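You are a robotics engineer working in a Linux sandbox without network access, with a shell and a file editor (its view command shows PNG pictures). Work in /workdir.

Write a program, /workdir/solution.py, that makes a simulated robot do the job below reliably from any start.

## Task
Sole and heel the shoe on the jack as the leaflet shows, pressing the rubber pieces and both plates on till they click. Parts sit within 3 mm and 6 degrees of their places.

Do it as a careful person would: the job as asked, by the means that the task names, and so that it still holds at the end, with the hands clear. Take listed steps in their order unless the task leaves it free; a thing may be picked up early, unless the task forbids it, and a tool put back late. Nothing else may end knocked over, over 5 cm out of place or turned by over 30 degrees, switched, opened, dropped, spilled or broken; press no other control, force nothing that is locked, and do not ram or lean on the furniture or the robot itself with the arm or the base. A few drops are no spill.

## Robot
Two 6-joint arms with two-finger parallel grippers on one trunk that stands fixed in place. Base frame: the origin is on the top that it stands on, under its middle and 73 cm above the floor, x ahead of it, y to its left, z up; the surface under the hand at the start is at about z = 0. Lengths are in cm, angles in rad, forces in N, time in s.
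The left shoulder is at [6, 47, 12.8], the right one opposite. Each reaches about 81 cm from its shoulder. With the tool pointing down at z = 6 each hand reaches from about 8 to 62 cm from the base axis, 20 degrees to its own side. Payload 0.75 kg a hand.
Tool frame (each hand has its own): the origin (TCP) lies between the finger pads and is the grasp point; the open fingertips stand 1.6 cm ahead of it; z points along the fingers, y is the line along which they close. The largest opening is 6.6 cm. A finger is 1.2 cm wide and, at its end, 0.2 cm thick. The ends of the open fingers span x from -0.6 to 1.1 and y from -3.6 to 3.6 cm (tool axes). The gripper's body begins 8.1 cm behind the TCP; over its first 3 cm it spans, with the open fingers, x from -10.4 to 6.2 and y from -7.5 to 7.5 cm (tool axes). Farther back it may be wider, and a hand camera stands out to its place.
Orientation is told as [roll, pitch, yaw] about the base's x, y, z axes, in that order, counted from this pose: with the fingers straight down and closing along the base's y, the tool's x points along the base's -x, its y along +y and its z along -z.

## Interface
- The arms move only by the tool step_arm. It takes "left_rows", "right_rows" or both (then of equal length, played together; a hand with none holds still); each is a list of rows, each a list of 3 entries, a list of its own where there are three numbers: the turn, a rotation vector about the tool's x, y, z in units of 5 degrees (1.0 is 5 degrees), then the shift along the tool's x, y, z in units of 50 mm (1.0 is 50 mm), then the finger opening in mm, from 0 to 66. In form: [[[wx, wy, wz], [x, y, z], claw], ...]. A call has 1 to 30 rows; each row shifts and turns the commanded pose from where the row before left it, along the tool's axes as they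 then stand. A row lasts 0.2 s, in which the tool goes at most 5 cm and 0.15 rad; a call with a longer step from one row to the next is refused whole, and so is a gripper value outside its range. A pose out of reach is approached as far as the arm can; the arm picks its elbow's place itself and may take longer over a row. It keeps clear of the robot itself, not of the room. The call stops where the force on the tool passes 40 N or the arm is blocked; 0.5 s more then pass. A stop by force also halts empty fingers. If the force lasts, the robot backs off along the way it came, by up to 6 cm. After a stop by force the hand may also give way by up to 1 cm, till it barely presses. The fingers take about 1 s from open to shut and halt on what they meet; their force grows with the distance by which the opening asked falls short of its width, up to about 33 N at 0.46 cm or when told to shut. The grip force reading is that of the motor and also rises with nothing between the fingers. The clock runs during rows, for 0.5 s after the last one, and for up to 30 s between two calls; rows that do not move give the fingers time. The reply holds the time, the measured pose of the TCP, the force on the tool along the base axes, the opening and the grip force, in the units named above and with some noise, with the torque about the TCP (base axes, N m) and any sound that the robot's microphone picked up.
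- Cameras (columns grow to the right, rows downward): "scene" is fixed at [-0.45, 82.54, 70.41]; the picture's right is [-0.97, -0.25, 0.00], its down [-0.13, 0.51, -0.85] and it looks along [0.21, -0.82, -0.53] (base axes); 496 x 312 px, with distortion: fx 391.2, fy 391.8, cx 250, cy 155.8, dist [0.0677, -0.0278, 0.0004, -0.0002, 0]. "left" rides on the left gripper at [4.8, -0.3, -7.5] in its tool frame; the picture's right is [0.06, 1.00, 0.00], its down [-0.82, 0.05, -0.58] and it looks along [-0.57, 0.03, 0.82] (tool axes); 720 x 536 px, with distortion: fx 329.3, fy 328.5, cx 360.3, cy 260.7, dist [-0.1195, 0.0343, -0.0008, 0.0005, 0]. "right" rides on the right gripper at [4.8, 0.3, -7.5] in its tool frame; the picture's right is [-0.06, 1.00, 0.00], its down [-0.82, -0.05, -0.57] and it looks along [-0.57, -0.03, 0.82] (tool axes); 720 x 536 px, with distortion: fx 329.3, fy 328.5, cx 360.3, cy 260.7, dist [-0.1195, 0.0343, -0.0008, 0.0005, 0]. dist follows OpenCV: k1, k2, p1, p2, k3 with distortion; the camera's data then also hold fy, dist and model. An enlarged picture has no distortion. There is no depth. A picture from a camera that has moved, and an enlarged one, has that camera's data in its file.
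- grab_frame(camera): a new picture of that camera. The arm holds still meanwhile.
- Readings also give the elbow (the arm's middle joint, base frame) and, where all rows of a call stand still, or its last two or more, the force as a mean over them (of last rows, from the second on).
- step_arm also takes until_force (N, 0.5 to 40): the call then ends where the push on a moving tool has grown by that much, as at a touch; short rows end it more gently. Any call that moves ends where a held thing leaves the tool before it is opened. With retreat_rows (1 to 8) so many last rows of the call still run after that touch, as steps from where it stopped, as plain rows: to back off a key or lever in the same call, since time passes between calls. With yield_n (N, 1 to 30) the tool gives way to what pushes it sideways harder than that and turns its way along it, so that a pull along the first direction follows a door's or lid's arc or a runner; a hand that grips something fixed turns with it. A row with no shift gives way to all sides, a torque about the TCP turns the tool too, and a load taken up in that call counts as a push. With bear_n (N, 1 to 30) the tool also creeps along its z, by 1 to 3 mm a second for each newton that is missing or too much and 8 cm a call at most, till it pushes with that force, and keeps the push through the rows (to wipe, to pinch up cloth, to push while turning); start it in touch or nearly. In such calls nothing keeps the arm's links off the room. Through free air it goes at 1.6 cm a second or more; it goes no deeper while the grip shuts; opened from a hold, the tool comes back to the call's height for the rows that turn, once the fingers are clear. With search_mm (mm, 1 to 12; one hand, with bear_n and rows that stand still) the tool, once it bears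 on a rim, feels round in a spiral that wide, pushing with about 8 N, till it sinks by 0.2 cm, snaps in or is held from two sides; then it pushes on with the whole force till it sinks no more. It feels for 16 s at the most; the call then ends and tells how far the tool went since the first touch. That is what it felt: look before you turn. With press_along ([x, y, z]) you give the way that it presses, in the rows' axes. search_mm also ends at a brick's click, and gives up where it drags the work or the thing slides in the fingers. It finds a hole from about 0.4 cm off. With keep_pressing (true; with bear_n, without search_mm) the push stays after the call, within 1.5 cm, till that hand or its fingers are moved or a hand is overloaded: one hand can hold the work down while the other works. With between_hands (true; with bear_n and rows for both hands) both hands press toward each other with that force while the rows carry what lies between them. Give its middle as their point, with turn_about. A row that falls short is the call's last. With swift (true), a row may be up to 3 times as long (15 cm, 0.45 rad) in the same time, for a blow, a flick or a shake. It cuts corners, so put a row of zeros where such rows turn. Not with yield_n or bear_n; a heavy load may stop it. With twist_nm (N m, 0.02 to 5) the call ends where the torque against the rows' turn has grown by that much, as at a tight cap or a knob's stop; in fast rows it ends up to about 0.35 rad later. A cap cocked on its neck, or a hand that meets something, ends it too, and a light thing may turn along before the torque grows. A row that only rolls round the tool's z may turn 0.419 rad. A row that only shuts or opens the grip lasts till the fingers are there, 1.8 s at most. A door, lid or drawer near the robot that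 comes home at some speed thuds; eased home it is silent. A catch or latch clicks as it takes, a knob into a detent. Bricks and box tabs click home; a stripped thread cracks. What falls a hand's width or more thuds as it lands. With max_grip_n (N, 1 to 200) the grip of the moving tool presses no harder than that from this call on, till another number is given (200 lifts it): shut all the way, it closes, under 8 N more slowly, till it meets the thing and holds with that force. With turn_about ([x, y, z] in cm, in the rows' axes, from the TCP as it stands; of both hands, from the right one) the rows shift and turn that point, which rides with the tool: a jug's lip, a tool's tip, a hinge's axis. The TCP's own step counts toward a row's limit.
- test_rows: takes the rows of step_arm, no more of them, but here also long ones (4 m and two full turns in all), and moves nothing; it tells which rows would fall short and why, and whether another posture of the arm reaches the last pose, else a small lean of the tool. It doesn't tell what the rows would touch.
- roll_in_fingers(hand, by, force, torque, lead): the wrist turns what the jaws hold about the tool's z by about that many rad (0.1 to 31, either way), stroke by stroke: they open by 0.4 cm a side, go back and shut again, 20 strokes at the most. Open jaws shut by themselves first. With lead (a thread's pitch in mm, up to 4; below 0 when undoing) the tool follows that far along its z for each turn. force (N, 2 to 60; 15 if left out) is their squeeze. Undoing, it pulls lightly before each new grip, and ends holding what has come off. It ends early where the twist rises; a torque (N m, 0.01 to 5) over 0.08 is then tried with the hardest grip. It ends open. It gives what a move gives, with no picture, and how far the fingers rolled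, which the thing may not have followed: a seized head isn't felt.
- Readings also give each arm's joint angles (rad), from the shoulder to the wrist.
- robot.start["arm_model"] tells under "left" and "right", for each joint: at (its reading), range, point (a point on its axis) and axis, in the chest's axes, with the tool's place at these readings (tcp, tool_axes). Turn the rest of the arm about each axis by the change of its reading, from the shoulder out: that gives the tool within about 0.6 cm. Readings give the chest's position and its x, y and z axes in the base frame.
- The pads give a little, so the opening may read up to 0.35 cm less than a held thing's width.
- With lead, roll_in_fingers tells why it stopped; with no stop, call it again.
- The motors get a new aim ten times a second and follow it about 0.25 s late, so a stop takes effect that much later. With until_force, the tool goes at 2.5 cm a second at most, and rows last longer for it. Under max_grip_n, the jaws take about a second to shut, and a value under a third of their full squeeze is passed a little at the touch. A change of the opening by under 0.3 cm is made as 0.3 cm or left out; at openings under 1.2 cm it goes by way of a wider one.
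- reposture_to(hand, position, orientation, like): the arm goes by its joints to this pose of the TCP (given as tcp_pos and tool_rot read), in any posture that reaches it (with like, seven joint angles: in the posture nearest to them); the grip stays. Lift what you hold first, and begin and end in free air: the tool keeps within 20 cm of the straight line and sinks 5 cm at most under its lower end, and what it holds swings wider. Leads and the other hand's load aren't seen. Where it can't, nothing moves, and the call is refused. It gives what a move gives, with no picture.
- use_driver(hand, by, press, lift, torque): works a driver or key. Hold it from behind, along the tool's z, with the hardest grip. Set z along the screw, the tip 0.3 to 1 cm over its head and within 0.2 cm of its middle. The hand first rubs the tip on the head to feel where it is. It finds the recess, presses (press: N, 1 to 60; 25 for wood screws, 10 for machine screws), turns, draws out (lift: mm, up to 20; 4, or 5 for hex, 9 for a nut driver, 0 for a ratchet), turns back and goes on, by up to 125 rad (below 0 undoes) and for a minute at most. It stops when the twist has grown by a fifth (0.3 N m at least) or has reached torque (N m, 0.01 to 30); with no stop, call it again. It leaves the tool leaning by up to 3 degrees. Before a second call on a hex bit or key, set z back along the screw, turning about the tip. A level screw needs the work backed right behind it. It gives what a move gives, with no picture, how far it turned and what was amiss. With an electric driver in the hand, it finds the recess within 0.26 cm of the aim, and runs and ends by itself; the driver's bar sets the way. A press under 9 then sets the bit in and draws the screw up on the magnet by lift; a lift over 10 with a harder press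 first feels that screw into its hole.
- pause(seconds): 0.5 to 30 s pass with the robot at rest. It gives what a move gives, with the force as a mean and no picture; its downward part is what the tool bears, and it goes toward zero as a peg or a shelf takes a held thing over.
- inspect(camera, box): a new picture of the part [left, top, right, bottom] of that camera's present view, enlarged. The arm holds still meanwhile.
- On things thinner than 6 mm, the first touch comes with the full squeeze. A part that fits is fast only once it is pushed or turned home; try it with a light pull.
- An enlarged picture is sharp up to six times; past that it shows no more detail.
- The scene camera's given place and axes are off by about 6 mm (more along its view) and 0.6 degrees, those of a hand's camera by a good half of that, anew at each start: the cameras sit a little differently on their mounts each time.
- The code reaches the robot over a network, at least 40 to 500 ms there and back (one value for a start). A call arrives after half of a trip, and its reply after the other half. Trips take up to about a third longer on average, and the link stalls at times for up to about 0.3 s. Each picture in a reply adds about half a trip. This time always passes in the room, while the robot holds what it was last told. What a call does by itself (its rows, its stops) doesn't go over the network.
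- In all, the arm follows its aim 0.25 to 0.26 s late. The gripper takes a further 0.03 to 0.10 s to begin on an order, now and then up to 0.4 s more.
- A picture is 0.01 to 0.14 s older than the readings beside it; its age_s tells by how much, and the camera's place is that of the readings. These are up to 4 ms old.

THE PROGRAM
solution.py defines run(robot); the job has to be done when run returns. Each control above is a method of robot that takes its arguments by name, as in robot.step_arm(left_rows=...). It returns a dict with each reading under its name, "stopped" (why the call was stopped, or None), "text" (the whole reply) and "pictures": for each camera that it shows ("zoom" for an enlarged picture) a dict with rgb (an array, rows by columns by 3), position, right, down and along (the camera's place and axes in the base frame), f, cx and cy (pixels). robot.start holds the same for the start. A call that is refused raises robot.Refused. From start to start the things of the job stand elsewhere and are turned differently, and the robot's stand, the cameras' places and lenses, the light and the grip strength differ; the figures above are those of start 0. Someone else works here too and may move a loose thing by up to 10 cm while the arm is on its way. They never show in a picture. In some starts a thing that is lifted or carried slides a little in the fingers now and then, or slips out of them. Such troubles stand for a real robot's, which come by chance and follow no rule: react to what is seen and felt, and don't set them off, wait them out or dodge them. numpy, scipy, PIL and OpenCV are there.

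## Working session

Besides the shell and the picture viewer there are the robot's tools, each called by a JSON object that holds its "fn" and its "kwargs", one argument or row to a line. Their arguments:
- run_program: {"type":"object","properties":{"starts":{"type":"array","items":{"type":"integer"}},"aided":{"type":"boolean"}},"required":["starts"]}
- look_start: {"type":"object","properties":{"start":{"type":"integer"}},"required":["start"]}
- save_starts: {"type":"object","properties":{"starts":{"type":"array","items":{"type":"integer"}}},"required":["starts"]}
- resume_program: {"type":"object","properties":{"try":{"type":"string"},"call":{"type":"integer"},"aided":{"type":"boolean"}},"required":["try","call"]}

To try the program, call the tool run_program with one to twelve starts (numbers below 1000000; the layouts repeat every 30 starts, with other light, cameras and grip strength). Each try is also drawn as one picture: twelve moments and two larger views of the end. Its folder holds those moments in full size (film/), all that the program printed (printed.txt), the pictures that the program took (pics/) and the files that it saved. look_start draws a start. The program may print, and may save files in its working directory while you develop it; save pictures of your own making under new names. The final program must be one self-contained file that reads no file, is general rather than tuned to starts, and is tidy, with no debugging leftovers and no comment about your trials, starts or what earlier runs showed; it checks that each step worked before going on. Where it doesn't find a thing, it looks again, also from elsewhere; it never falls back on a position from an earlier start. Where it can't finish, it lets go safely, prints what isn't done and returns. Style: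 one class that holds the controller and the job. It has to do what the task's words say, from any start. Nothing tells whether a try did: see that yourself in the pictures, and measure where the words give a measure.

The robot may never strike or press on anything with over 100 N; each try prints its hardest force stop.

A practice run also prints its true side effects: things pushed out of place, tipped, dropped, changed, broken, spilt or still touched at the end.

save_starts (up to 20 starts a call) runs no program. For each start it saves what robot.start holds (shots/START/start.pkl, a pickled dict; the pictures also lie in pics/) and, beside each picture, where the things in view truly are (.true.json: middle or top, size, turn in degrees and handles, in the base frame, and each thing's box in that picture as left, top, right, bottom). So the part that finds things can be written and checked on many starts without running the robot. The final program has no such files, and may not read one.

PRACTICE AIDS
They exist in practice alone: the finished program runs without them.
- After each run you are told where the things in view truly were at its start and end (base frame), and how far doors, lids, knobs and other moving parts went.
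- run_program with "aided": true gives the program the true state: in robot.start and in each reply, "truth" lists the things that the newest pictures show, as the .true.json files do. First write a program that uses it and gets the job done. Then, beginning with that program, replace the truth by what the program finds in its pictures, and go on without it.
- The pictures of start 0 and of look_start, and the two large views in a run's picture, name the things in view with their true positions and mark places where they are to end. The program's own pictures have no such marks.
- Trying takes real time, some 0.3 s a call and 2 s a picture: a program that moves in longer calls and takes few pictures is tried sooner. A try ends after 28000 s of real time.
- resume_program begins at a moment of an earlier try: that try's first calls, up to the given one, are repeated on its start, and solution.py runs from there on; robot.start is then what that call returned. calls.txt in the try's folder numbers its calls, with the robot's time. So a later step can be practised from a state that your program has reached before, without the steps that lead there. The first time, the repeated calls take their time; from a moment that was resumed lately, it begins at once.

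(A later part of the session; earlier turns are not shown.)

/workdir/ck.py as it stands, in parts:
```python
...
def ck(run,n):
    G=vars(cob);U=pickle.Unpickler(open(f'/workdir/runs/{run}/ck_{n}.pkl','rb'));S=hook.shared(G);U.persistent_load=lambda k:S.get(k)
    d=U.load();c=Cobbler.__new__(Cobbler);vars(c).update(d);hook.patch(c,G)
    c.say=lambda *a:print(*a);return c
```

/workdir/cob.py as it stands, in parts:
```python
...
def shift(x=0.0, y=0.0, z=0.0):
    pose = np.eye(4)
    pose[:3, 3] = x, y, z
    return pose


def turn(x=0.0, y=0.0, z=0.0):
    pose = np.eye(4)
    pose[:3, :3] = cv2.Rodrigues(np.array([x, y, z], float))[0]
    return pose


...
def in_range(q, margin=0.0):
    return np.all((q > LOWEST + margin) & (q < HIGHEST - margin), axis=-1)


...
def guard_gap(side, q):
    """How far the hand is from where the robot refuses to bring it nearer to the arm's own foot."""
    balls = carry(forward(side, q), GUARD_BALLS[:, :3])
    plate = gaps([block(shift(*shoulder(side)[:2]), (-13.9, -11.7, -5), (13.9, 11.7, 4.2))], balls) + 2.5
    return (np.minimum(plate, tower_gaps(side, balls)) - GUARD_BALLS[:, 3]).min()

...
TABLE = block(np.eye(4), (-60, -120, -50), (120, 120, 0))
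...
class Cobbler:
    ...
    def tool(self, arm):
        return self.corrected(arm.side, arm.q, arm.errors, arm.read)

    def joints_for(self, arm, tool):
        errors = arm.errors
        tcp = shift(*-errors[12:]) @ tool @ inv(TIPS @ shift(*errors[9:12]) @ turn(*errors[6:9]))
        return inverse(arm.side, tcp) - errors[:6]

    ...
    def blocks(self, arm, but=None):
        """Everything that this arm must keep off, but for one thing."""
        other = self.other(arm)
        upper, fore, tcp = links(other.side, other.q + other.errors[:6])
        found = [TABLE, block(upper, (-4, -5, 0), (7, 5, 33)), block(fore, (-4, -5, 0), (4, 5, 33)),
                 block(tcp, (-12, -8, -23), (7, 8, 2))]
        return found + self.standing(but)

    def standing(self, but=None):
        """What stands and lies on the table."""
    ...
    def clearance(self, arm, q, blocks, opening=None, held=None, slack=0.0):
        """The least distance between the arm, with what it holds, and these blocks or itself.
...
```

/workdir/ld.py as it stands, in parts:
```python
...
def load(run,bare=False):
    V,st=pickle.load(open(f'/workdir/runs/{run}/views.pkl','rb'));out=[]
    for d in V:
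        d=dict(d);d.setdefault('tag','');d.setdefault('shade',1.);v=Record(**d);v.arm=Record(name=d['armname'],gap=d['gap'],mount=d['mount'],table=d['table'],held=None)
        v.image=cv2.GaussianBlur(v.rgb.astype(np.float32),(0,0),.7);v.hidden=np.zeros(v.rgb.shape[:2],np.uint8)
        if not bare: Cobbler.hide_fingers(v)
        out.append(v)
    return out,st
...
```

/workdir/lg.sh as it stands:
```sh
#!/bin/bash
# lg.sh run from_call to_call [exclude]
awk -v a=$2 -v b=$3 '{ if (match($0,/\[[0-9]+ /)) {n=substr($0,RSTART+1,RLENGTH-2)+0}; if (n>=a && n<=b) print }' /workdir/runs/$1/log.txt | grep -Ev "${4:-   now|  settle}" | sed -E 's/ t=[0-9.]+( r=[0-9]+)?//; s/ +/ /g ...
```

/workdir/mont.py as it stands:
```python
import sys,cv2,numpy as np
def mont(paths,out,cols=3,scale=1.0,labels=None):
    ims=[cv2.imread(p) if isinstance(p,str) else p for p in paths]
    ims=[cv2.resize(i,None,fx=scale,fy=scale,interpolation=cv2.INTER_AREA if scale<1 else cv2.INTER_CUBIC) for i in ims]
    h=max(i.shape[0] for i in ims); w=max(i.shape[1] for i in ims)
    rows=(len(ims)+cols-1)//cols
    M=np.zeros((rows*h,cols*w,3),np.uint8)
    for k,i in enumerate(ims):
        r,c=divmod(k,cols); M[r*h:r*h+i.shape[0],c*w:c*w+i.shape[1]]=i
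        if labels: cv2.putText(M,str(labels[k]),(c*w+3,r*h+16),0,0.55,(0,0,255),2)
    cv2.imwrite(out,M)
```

```bash
cd /workdir && ./lg.sh 031_start1 296 351 "settle|route"; echo; ./lg.sh 031_start1 398 441 "settle|route" | head -50
```

```text
[296] seat 70 tan heel lift sup .89 merit .86 colour .89
[296] shoe 70 sup .00 seen .00 [-. .001 . .001 .001 -.002]
[296] lies [ .013 -.012 -.011 .02 -.026 -.041] astray .12
[296] CHECKPOINT 296 rubber heel piece
[296] plan rubber heel piece right cost 1.70 tilt 14 [.756 . .269] w 6.16 ('via', array([13., -8., .]), False)
[298] examine 71 rubber heel piece merit .90 sup .94 seen .96 [ 19.935 -34.06 1.931] slant .6
[300] examine 72 rubber heel piece merit .85 sup .89 seen .95 [ 19.893 -34.047 1.907] slant .8
[302] examine 73 rubber heel piece merit .83 sup .88 seen 1.00 [ 19.936 -34.082 1.879] slant .8
[305] lower [ .002 .002 .003 -.085 .045 -.045] [1.3 .5 5.4]
[306] at part [-.001 .004 .006 -.132 -.082 -.038] [ 6.6 7.3 -3.1]
[307] gripped 5.56 6.164 [-.001 -.001 -.003 -.046 .071 -.005] [ 5.3 5.8 -.3]
[310] lower [-.002 -.006 .002 .145 .132 -.02 ] [.6 2.7 3.8]
[313] plan rubber heel piece left cost .43 tilt 7 [.338 . .21 ] w 6.16 
[316] examine 74 rubber heel piece merit .85 sup .91 seen .96 [12.884 -8.099 .017] slant .2
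[318] examine 75 rubber heel piece merit .82 sup .89 seen 1.00 [12.928 -8.09 -.015] slant .5
[320] examine 76 rubber heel piece merit .03 sup .12 seen .82 [13.377 -7.951 -.101] slant 6.9
[320] HALT the rubber heel piece has moved
[324] plan rubber heel piece left cost .55 tilt 7 [.338 . .21 ] w 6.16 
[326] examine 77 rubber heel piece merit .12 sup .14 seen .70 [ 10.555 -10.641 .9 ] slant 7.0
[326] HALT the rubber heel piece is not where it was
[333] assign rubber heel piece .85 [ 7.79 -10.463 .001] 1
[333] plan rubber heel piece right cost 1.85 tilt 41 [.883 . .48 ] w 6.16 ('via', array([13., 16., .]), False)
[335] examine 79 rubber heel piece merit .76 sup .79 seen 1.00 [ 7.837 -10.481 .035] slant .4
[337] examine 80 rubber heel piece merit .73 sup .77 seen 1.00 [ 7.829 -10.427 -.018] slant .4
[339] examine 81 rubber heel piece merit .78 sup .84 seen .75 [ 7.822 -10.499 -.022] slant .3
[341] lower [-.006 -. .002 -.102 -.108 -.214] [-.8 2.6 4.8]
[342] lower [-.004 -.001 . -.083 -.038 .005] [.8 1.2 4.4]
[343] at part [ .002 -.005 .006 -.103 -.113 -.029] [ 2.3 8.7 -6.6]
[344] gripped 5.56 6.164 [-.007 .002 -.005 -.015 .049 -.095] [ 1.3 7.2 -.2]
[348] lower [ .005 -.004 -.006 .177 .071 -.067] [.6 2.1 4. ]
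[351] plan rubber heel piece left cost .18 tilt 7 [.338 . .21 ] w 6.16 

[398] CHECKPOINT 398 brass heel plate
[398] plan brass heel plate right cost 1.44 tilt 7 [-. -.152 .16 ] w 2.63 ('via', array([17. , -4. , .4]), False)
[401] examine 92 brass heel plate merit .91 sup .93 seen 1.00 [ 29.75 -34.192 2.055] slant 2.6
[403] examine 93 brass heel plate merit .87 sup .88 seen 1.00 [ 29.724 -34.204 1.989] slant 1.4
[405] examine 94 brass heel plate merit .89 sup .90 seen 1.00 [ 29.75 -34.24 1.973] slant 2.1
[408] lower [-.001 .002 .004 .032 -.047 .063] [1.1 1.7 5.3]
[408] at part [-.001 .002 .004 .032 -.047 .063] [1.1 1.7 5.3]
[409] gripped 2.55 2.629 [ . . -. .005 .011 .051] [1.6 .3 7.7]
[413] lower [ .001 -.006 . .18 .008 .044] [-.4 -.4 4.3]
[416] plan brass heel plate left cost .31 tilt 7 [-. -.152 .16 ] w 2.63 
[420] examine 95 brass heel plate merit .83 sup .85 seen 1.00 [16.783 -3.938 .526] slant 20.1
[422] examine 96 brass heel plate merit .82 sup .83 seen 1.00 [16.729 -3.94 .462] slant 21.1
[422] HALT there is no hold on the brass heel plate
[429] examine 97 brass heel plate merit .82 sup .83 seen 1.00 [16.787 -3.851 .51 ] slant 22.1
[429] HALT there is no hold on the brass heel plate
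[433] examine 98 brass heel plate merit .82 sup .83 seen 1.00 [16.724 -3.804 .28 ] slant 19.6
[433] HALT there is no hold on the brass heel plate
[437] examine 99 brass heel plate merit .82 sup .84 seen 1.00 [16.766 -3.846 .511] slant 22.0
[437] HALT there is no hold on the brass heel plate
[441] examine 100 brass heel plate merit .82 sup .84 seen 1.00 [16.757 -3.813 .359] slant 20.2
[441] HALT there is no hold on the brass heel plate
Traceback (most recent call last):
 File "solution.py", line 1875, in fit_on
 arm, unseated = self.move(thing), False
 ~~~~~~~~~^^^^^^^
 File "solution.py", line 1832, in move
 return self.swivel(thing)
 ~~~~~~~~~~~^^^^^^^
 File "solution.py", line 1546, in swivel
 raise Halt(f"there is no hold on the {thing.part.name}")
<run_path>.Halt: there is no hold on the brass heel plate

During handling of the above exception, another exception occurred:

Traceback (most recent call last):
 File "solution.py", line 1934, in run
 if not t.done: c.fit_on(t)
 ~~~~~~~~^^^
 File "/workdir/hook.py", line 69, in fit_on
 s.checkpoint(thing.part.name);return super().fit_on(thing)
 ~~~~~~~~~~~~~~^^^^^^^
 File "solution.py", line 1882, in fit_on
 self.say("HALT", why)
 ~~~~~~~~^^^^^^^^^^^^^
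 File "/workdir/hook.py", line 64, in say
 if s.halts>s.most: raise RuntimeError('dev: too many halts')
 ^^^^^^^^^^^^^^^^^^^^^^^^^^^^^^^^^^^^^^^^^
RuntimeError: dev: too many halts
```

```bash
cd /workdir && cat ck.py ld.py sv.py; ./lg.sh 031_start14 0 50 "settle|route|calibrate" | head -30;  ./lg.sh 031_start14 195 213 "settle|route" | head -20
```

```text
"""load a checkpoint offline"""
import pickle,numpy as np,cob,hook
from cob import *
def ck(run,n):
    G=vars(cob);U=pickle.Unpickler(open(f'/workdir/runs/{run}/ck_{n}.pkl','rb'));S=hook.shared(G);U.persistent_load=lambda k:S.get(k)
    d=U.load();c=Cobbler.__new__(Cobbler);vars(c).update(d);hook.patch(c,G)
    c.say=lambda *a:print(*a);return c
import pickle,cv2,numpy as np,glob
from cob import *
np.set_printoptions(precision=3,suppress=True,linewidth=200)
def load(run,bare=False):
    V,st=pickle.load(open(f'/workdir/runs/{run}/views.pkl','rb'));out=[]
    for d in V:
        d=dict(d);d.setdefault('tag','');d.setdefault('shade',1.);v=Record(**d);v.arm=Record(name=d['armname'],gap=d['gap'],mount=d['mount'],table=d['table'],held=None)
        v.image=cv2.GaussianBlur(v.rgb.astype(np.float32),(0,0),.7);v.hidden=np.zeros(v.rgb.shape[:2],np.uint8)
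        if not bare: Cobbler.hide_fingers(v)
        out.append(v)
    return out,st
def bgr(v): return v.rgb[:,:,::-1].copy()
def draw(im,v,part,pose,col=(0,0,255),s=1,off=(0,0)):
    p,_,_=edges(part,carry(inv(pose),v.pose[:3,3]),v.f)
    for u in (project(v,carry(pose,p))-off+.5)*s-.5: cv2.circle(im,tuple(int(x) for x in np.round(np.clip(u,-1e4,1e4)*8)),6,col,-1,cv2.LINE_AA,3)
    return im
def crop(v,part,pose,size=400,margin=1.25,dots=True,more=()):
    u=project(v,carry(pose,part.rim));c=(u.min(0)+u.max(0))/2;h=np.ptp(u,axis=0).max()/2*margin+6;s=size/2/h
    im=cv2.warpAffine(bgr(v),np.array([[s,0,-(c[0]-h)*s+s/2-.5],[0,s,-(c[1]-h)*s+s/2-.5]]),(size,size),flags=cv2.INTER_CUBIC)
    if dots:
        draw(im,v,part,pose,(0,0,255),s,c-h)
        for p2,q in more: draw(im,v,p2,q,(0,255,0),s,c-h)
    return im
def rectify(v,plane,half,scale):
    size=(int(2*half[0]*scale),int(2*half[1]*scale))
    sheet=plane@shift(-half[0],half[1],0)@np.diag([1/scale,-1/scale,1,1])
    warp=np.array([[v.f,0,v.centre[0]],[0,v.f,v.centre[1]],[0,0,1]])@(inv(v.pose)@sheet)[:3,[0,1,3]]
    return cv2.warpPerspective(bgr(v),warp,size,flags=cv2.INTER_CUBIC|cv2.WARP_INVERSE_MAP)
def grid(im,half,scale,step=1,col=(0,200,0)):
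    o=im.copy()
    for x in np.arange(-50,50,step):
        u=int(round((x+half[0])*scale));cv2.line(o,(u,0),(u,9999),col,1);cv2.putText(im,'%g'%x,(u+1,10),0,.35,(0,0,255));cv2.putText(o,'%g'%x,(u+1,10),0,.35,(0,0,255))
        u=int(round((half[1]-x)*scale));cv2.line(o,(0,u),(9999,u),col,1);cv2.putText(im,'%g'%x,(0,u-1),0,.35,(0,0,255));cv2.putText(o,'%g'%x,(0,u-1),0,.35,(0,0,255))
    return cv2.addWeighted(im,.6,o,.4,0)
def table(v):
    X=np.array([(x,y,0) for x in range(8,50,2) for y in range(-56,58,2)],float)
    return np.median(tone(pixels_at(v.image,project(v,X[in_sight(v,X)]))[:,0]),0)
def load15(run):
    V,st=load(run);tr={(t['name'],tuple(t['centre'])):t for v in V for t in v.truth or []}
    d=st['shoe'][:3,3]-[*[t for t in tr.values() if t['name']=='lasted shoe'][0]['centre'][:2],13.35]
    for v in V: v.table=np.median([table(w) for w in V if w.tag=='survey' and w.arm.name==v.arm.name],0)
    return V,d
P={p.name:p for p in LEAFLET_ORDER[::-1]}
"""sv.py run n n n ... : montage of views with the believed poses"""
from ld import *
from mont import mont
import sys
def show(v,dots=True):
    im=bgr(v)
    if dots:
        A=sketch(pieces=[(SHOE,SHOE.seat)] if not v.placed else [(LEAFLET_ORDER[k],m) for k,m in v.placed[:1]+v.placed[1:][-1:]]);draw(im,v,A,v.shoe,(0,255,0))
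        if v.held: draw(im,v,P[v.held[0]],v.tool@v.held[1],(0,0,255))
        for p,m in zip(LEAFLET_ORDER,v.things):
            if m is not None and m[2,3]<10 and carry(inv(v.pose),m[:3,3])[2]>2: draw(im,v,p,m,(255,0,0))
        for u in project(v,carry(v.tool,finger_model(v.gap).marks)): cv2.circle(im,tuple(int(x) for x in u),1,(0,255,255),-1)
    return im
if __name__=='__main__':
    V,st=load(sys.argv[1]);N=sys.argv[2:]
    mont([show(V[int(n.rstrip('r'))],not n.endswith('r')) for n in N],'v/a.png',2 if len(N)<5 else 3,1 if len(N)<5 else .85,N)
[26] leaflet .579 .651 [ 55.755 -30.55 -.431] [ -.115 -.119 -80.972]
[40] assign brown heel lift .96 [ 29.384 -39.36 1.885] 1
[40] assign rubber grip pad .96 [34.238 15.213 1.589] 1
[40] assign tan heel lift .94 [ 20.019 -40.387 1.717] 2
[40] assign brown heel lift .89 [ 19.106 -31.277 1.969] 1
[40] assign cork filler .87 [32.618 24.304 1.715] 2
[40] assign steel shank .86 [46.45 29.571 .799] 12
[40] assign brass heel plate .86 [ 30.124 -45.912 1.815] 4
[40] assign tan heel lift .85 [ 28.331 -30.377 1.577] 3
[40] assign rubber heel piece .81 [ 21.071 -49.486 1.859] 1
[40] assign leather outsole .47 [14.588 24.172 1.425] 3
[40] assign steel toe plate .41 [-1.745 3.426 1.29 ] 14
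[40] board .706 [ 24.745 -40.062 -.058]
[40] board .680 [26.341 24.496 -.206]
[40] posts [np.float64(.139), np.float64(.125)]
[40] posts [np.float64(.432), np.float64(.119)]
[40] CHECKPOINT 40 steel shank
[40] plan steel shank left cost .66 tilt 0 [ .01 -. -.028] w 1.40 
[43] examine 16 steel shank merit .73 sup .75 seen 1.00 [46.551 29.005 -.157] slant 13.9
[45] examine 17 steel shank merit .89 sup .90 seen 1.00 [46.505 28.995 -.123] slant 13.2
[47] examine 18 steel shank merit .79 sup .82 seen 1.00 [46.568 29.388 -.449] slant 11.5
[49] lower [ .004 .013 . -.431 .151 -.155] [-1.1 .3 2.6]
[50] lower [ .003 .008 -.007 -.309 .094 -.147] [ 9. -5.3 -2.8]
[50] at part [ .003 .008 -.007 -.309 .094 -.147] [ 9. -5.3 -2.8]
[195] seat 44 brown heel lift sup .90 merit .79 colour .65
[195] shoe 44 sup .94 seen .05 [-. .001 -.001 .018 -.039 -.081]
[195] lies [ .004 -.006 .001 .014 .021 -.049] astray .08
[195] CHECKPOINT 195 tan heel lift
[197] examine 45 tan heel lift merit .77 sup .78 seen 1.00 [ 20.023 -40.5 1.734] slant .9
[197] HALT there is no hold on the tan heel lift
[201] examine 46 tan heel lift merit .78 sup .81 seen 1.00 [ 20.01 -40.492 1.734] slant .8
[201] HALT there is no hold on the tan heel lift
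[205] examine 47 tan heel lift merit .79 sup .80 seen 1.00 [ 19.981 -40.501 1.723] slant 1.0
[205] HALT there is no hold on the tan heel lift
[209] examine 48 tan heel lift merit .79 sup .80 seen 1.00 [ 19.999 -40.493 1.749] slant .8
[209] HALT there is no hold on the tan heel lift
[213] examine 49 tan heel lift merit .80 sup .81 seen 1.00 [ 20.018 -40.512 1.747] slant .8
[213] HALT there is no hold on the tan heel lift
Traceback (most recent call last):
 File "solution.py", line 1875, in fit_on
 arm, unseated = self.move(thing), False
 ~~~~~~~~~^^^^^^^
 File "solution.py", line 1832, in move
 return self.swivel(thing)
```

```bash
cd /workdir && python sv.py 031_start1 74 75 76 77 95 96
```

```text
(no output)
```

View /workdir/v/a.png

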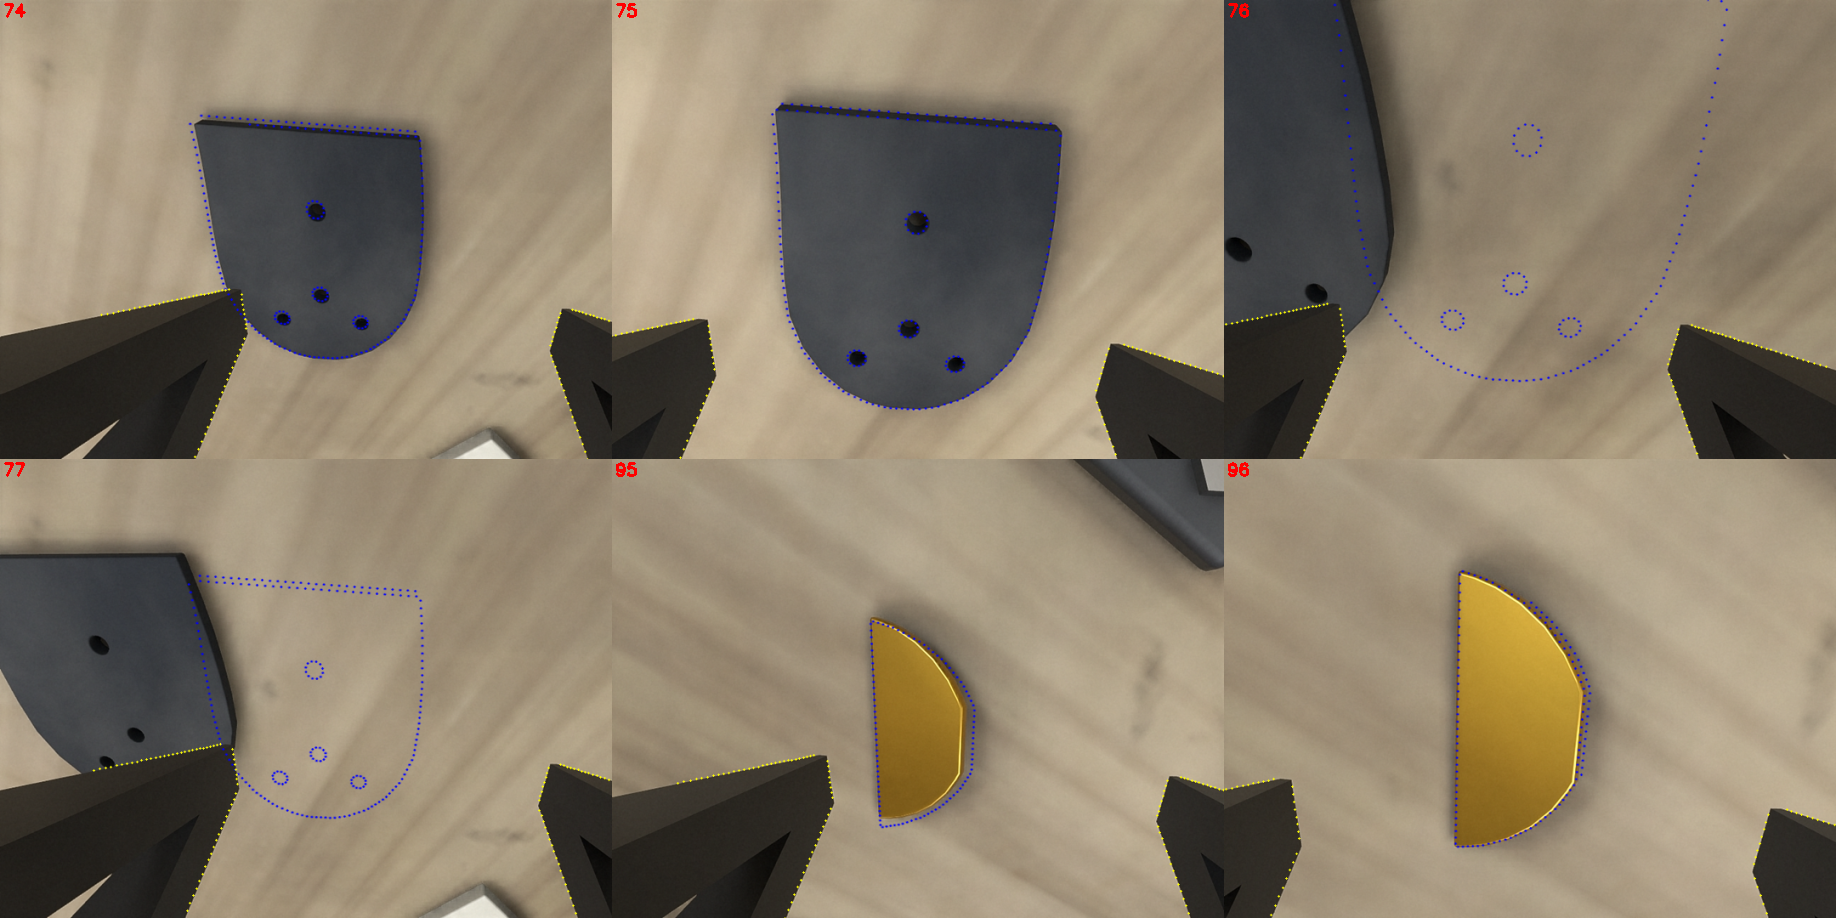

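```bash
cd /workdir && cat > t.py <<'EOF'
from ck import *
from ld import load
np.set_printoptions(precision=2,suppress=True,linewidth=200)
c=ck('031_start1',398);V,_=load('031_start1')
th=c.things[8];th.pose=V[97].things[8];print(th.pose)
H=th.holds;blocks=[TABLE]+c.standing(th)
for arm in c.arms:
  for i in np.flatnonzero(H.up@th.pose[2,:3]>.55)[::2]:
    T=th.pose@H.tool[i];q=c.joints_for(arm,T)
    if not in_range(q,.08): continue
    W=[T@shift(z=-4),shift(z=.45)@T];Q=[c.joints_for(arm,w) for w in W]
    print(arm.name,T[:3,3],T[:3,2],'clr',np.round([c.clearance(arm,q,blocks,3.6,slack=.8) for q in Q],2),np.round([c.clearance(arm,q,blocks[1:],3.6,slack=.8) for q in Q],2))
print()
c=ck('031_start14',195);V,_=load('031_start14')
print([ (t.part.name,None if t.pose is None else t.pose[:3,3]) for t in c.things]);print(c.right.errors,c.right.caution)
th=c.things[4];th.pose=V[47].things[4];H=th.holds;blocks=[TABLE]+c.standing(th);arm=c.right
for ang in (0,.9,-.9,1.2):
  pose=th.pose@turn(z=ang);print(ang)
  for i in np.flatnonzero(H.up[:,2]>.9)[:60]:
    T=pose@H.tool[i];G=pose@H.gate[i];q=c.joints_for(arm,T)
    if not in_range(q,-.05): continue
    W=[G@shift(z=-4),shift(z=.45)@T,shift(z=.45)@G];Q=[c.joints_for(arm,w) for w in W]
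    cl=np.round([c.clearance(arm,q,blocks,6.6,slack=.8) for q in Q],1)
    if cl.min()>0: print(T[:3,2].round(2),q.round(2),in_range(q,.08),in_range(c.joints_for(arm,shift(z=3)@T),.06),'guard',np.round([guard_gap(1,q) for q in Q],1),'clr',cl)
EOF
python t.py
```

```text
[[-0.46 -0.87 -0.17 16.73]
 [ 0.82 -0.49  0.3  -3.94]
 [-0.35  0.    0.94  0.46]
 [ 0.    0.    0.    1.  ]]
left [16.31 -3.99  0.9 ] [-0.54 -0.57 -0.62] clr [-3.91 -3.45] [-3.91 -3.45]
left [16.33 -4.01  0.82] [-0.35 -0.53 -0.77] clr [-2.6  -1.46] [-2.6  -1.46]
left [16.4  -4.02  0.72] [-0.15 -0.46 -0.88] clr [0.09 0.28] [0.09 0.28]
left [16.57 -3.96  0.61] [ 0.06 -0.36 -0.93] clr [-1.03 -0.77] [-1.03 -0.77]
left [16.84 -3.81  0.61] [ 0.27 -0.24 -0.93] clr [-3.95 -2.92] [-3.95 -2.92]
left [16.98 -3.69  0.72] [ 0.47 -0.11 -0.88] clr [-4.15 -2.5 ] [-4.15 -2.5 ]
left [17.   -3.63  0.82] [ 0.63  0.03 -0.77] clr [-7.89 -5.64] [-7.89 -5.64]
left [17.  -3.6  0.9] [ 0.76  0.16 -0.63] clr [-6.69 -7.2 ] [-6.69 -7.2 ]
left [17.   -3.61  0.86] [ 0.7   0.09 -0.71] clr [-8.72 -6.64] [-8.72 -6.64]
left [17.   -3.66  0.77] [ 0.55 -0.04 -0.83] clr [-5.91 -3.7 ] [-5.91 -3.7 ]
left [16.93 -3.74  0.66] [ 0.37 -0.18 -0.91] clr [-1.46 -0.26] [-1.46 -0.26]
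left [16.72 -3.91  0.55] [ 0.17 -0.3  -0.94] clr [ 0.48 -0.95] [ 0.48 -0.95]
left [16.46 -4.    0.66] [-0.04 -0.41 -0.91] clr [-2.47 -3.08] [-2.47 -3.08]
left [16.36 -4.02  0.77] [-0.25 -0.5  -0.83] clr [-3.17 -4.59] [-3.17 -4.59]
left [16.32 -4.    0.86] [-0.45 -0.55 -0.7 ] clr [-3.09 -4.14] [-3.09 -4.14]
right [16.4  -4.02  0.72] [-0.15 -0.46 -0.88] clr [0.09 0.28] [0.09 0.28]
right [16.57 -3.96  0.61] [ 0.06 -0.36 -0.93] clr [-1.03 -0.77] [-1.03 -0.77]
right [16.84 -3.81  0.61] [ 0.27 -0.24 -0.93] clr [-3.95 -2.92] [-3.95 -2.92]
right [16.98 -3.69  0.72] [ 0.47 -0.11 -0.88] clr [-3.76 -2.09] [-3.76 -2.09]
right [17.   -3.63  0.82] [ 0.63  0.03 -0.77] clr [-4.82 -4.92] [-4.82 -4.92]
right [17.  -3.6  0.9] [ 0.76  0.16 -0.63] clr [-4.8  -2.66] [-4.8  -2.66]
right [17.   -3.61  0.86] [ 0.7   0.09 -0.71] clr [-3.91 -3.5 ] [-3.91 -3.5 ]
right [17.   -3.66  0.77] [ 0.55 -0.04 -0.83] clr [-5.91 -3.7 ] [-5.91 -3.7 ]
right [16.93 -3.74  0.66] [ 0.37 -0.18 -0.91] clr [-1.59 -0.26] [-1.59 -0.26]
right [16.72 -3.91  0.55] [ 0.17 -0.3  -0.94] clr [ 0.48 -0.95] [ 0.48 -0.95]
right [16.46 -4.    0.66] [-0.04 -0.41 -0.91] clr [-2.47 -3.08] [-2.47 -3.08]
right [16.36 -4.02  0.77] [-0.25 -0.5  -0.83] clr [-3.17 -4.59] [-3.17 -4.59]

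[('steel shank', array([27.92, -4.01, 13.76])), ('cork filler', array([ 27.45, -11.81,  14.62])), ('leather outsole', array([27.56, -5.89, 14.64])), ('brown heel lift', array([27.64,  3.  , 13.67])), ('tan heel lift', array([ 20.02, -40.39,   1.72])), ('brown heel lift', array([ 19.11, -31.28,   1.97])), ('tan heel lift', array([ 28.33, -30.38,   1.58])), ('rubber heel piece', array([ 21.07, -49.49,   1.86])), ('brass heel plate', array([ 30.12, -45.91,   1.82])), ('rubber grip pad', array([34.24, 15.21,  1.59])), ('steel toe plate', array([-1.75,  3.43,  1.29]))]
[ 0.   -0.    0.   -0.01 -0.01 -0.   -0.    0.   -0.   -0.06  0.02 -0.    0.    0.08 -0.01] 0.3
0
0.9
[-0.09  0.06 -0.99] [ 0.29 -0.38  2.66  0.1   0.94  0.78] True True guard [2.8 0.5 1.6] clr [2.5 0.2 1.3]
[-0.19  0.12 -0.97] [ 0.19 -0.3   2.61  0.19  1.01  0.64] True True guard [3.3 0.6 1.8] clr [3.  0.3 1.4]
[-0.29  0.18 -0.94] [ 0.11 -0.21  2.57  0.25  1.08  0.52] True True guard [3.8 0.8 1.9] clr [3.5 0.5 1.4]
[-0.38  0.24 -0.89] [ 0.05 -0.12  2.52  0.29  1.16  0.44] True True guard [4.3 0.9 2.1] clr [3.7 0.6 1.3]
[-0.47  0.29 -0.83] [-0.   -0.02  2.47  0.32  1.23  0.37] True True guard [4.8 0.7 2.2] clr [3.5 0.4 1.2]
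[-0.55  0.34 -0.76] [-0.04  0.07  2.42  0.34  1.31  0.31] True True guard [5.2 0.6 2.4] clr [3.2 0.3 1.2]
[-0.62  0.39 -0.68] [-0.08  0.17  2.37  0.36  1.38  0.27] True True guard [5.6 0.6 2.6] clr [2.9 0.3 1.1]
[-0.62  0.39 -0.68] [-0.07  0.14  2.39  0.37  1.39 -2.87] True True guard [5.3 0.9 2.2] clr [2.9 0.6 1.1]
[-0.55  0.34 -0.76] [-0.04  0.05  2.43  0.35  1.32 -2.82] True True guard [4.8 0.9 2.1] clr [3.2 0.6 1.2]
[-0.47  0.29 -0.83] [ 0.01 -0.05  2.48  0.33  1.24 -2.77] True True guard [4.3 0.7 1.9] clr [3.5 0.4 1.2]
[-0.38  0.24 -0.89] [ 0.06 -0.14  2.53  0.3   1.16 -2.69] True True guard [3.8 0.5 1.7] clr [3.5 0.2 1.3]
[-0.29  0.18 -0.94] [ 0.13 -0.24  2.58  0.26  1.09 -2.6 ] True True guard [3.3 0.4 1.6] clr [3.  0.1 1.3]
-0.9
[-0.31 -0.33 -0.89] [ 0.57 -0.09  2.48 -0.11  1.23  3.  ] False False guard [4.2 1.1 1.1] clr [3.8 0.8 0.8]
[-0.24 -0.25 -0.94] [ 0.54 -0.19  2.54 -0.1   1.15  2.97] False False guard [4.4 1.1 1.1] clr [4.  0.8 0.8]
[-0.15 -0.17 -0.97] [ 0.51 -0.29  2.61 -0.08  1.06  2.92] False False guard [4.3 1.1 1.1] clr [4.  0.7 0.8]
[ 0.01 -0.01 -1.  ] [ 0.44 -0.47  2.72 -0.01  0.89 -0.33] True True guard [3.8 0.8 0.9] clr [3.5 0.5 0.6]
[-0.07 -0.09 -0.99] [ 0.49 -0.37  2.66 -0.05  0.97 -0.25] True True guard [4.3 0.9 0.9] clr [4.  0.6 0.6]
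[-0.15 -0.17 -0.97] [ 0.53 -0.27  2.59 -0.08  1.05 -0.2 ] True True guard [4.4 0.9 0.9] clr [4.1 0.6 0.6]
[-0.24 -0.25 -0.94] [ 0.55 -0.17  2.53 -0.1   1.13 -0.17] True True guard [4.2 0.9 0.9] clr [3.9 0.6 0.6]
[-0.31 -0.33 -0.89] [ 0.57 -0.07  2.46 -0.11  1.22 -0.14] True True guard [4.  0.8 0.8] clr [3.7 0.5 0.5]
[-0.39 -0.4  -0.83] [ 0.59  0.03  2.4  -0.12  1.3  -0.12] True True guard [3.8 0.7 0.7] clr [3.5 0.4 0.4]
[-0.46 -0.47 -0.76] [ 0.6   0.13  2.34 -0.13  1.38 -0.1 ] True True guard [3.  0.5 0.4] clr [2.7 0.2 0.1]
[-0.46 -0.47 -0.76] [ 0.6   0.13  2.34 -0.13  1.38 -0.1 ] True True guard [3.7 0.5 0.5] clr [3.2 0.2 0.2]
1.2
[ 0.01 -0.01 -1.  ] [ 0.41 -0.43  2.7  -0.01  0.88  0.68] True True guard [3.6 0.6 2.4] clr [3.3 0.3 1.7]
[-0.1   0.02 -0.99] [ 0.33 -0.35  2.64  0.07  0.95  0.55] True True guard [4.2 1.  2.9] clr [3.9 0.7 1.7]
[-0.22  0.05 -0.97] [ 0.26 -0.26  2.58  0.13  1.03  0.44] True True guard [4.7 1.  3. ] clr [4.2 0.7 1.7]
[-0.33  0.08 -0.94] [ 0.21 -0.17  2.53  0.17  1.11  0.37] True True guard [5.3 1.1 3.2] clr [4.  0.8 1.6]
[-0.43  0.11 -0.89] [ 0.16 -0.07  2.47  0.2   1.19  0.31] True True guard [5.9 1.2 3.4] clr [3.8 0.9 1.6]
[-0.53  0.14 -0.83] [0.13 0.02 2.41 0.22 1.27 0.27] True True guard [6.5 1.4 3.6] clr [3.6 1.1 1.5]
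[-0.53  0.14 -0.83] [0.13 0.02 2.41 0.22 1.27 0.27] True True guard [2.5 1.4 0.5] clr [2.2 1.1 0.2]
[-0.63  0.16 -0.76] [0.1  0.12 2.35 0.24 1.36 0.23] True True guard [6.9 1.5 3.8] clr [3.4 1.2 1.5]
[-0.63  0.16 -0.76] [0.1  0.12 2.35 0.24 1.36 0.23] True True guard [3.  1.5 0.6] clr [2.7 1.2 0.3]
[-0.71  0.19 -0.68] [0.08 0.21 2.3  0.25 1.44 0.2 ] True True guard [7.2 1.7 4. ] clr [3.3 1.4 1.4]
[-0.71  0.19 -0.68] [0.08 0.21 2.3  0.25 1.44 0.2 ] True True guard [3.5 1.7 0.4] clr [3.2 1.4 0.1]
[-0.71  0.19 -0.68] [ 0.08  0.19  2.32  0.26  1.45 -2.94] False False guard [7.  1.4 3.6] clr [3.3 1.1 1.4]
[-0.71  0.19 -0.68] [ 0.08  0.19  2.32  0.26  1.45 -2.94] False False guard [3.1 1.4 0.4] clr [2.8 1.1 0.1]
[-0.63  0.16 -0.76] [ 0.11  0.09  2.37  0.24  1.36 -2.91] False True guard [6.5 1.2 3.3] clr [3.4 0.9 1.5]
[-0.53  0.14 -0.83] [ 0.13 -0.    2.43  0.23  1.28 -2.87] False True guard [6.  1.2 3.1] clr [3.6 0.9 1.5]
[-0.43  0.11 -0.89] [ 0.17 -0.1   2.48  0.21  1.2  -2.83] True True guard [5.4 1.2 2.9] clr [3.8 0.9 1.6]
[-0.33  0.08 -0.94] [ 0.22 -0.19  2.54  0.18  1.12 -2.77] True True guard [4.8 1.2 2.7] clr [4.  0.9 1.6]
[-0.22  0.05 -0.97] [ 0.27 -0.29  2.6   0.14  1.04 -2.69] True True guard [4.2 1.  2.4] clr [3.9 0.6 1.7]
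```

```bash
cd /workdir && python sv.py 031_start14 14r 15r
```

```text
(no output)
```

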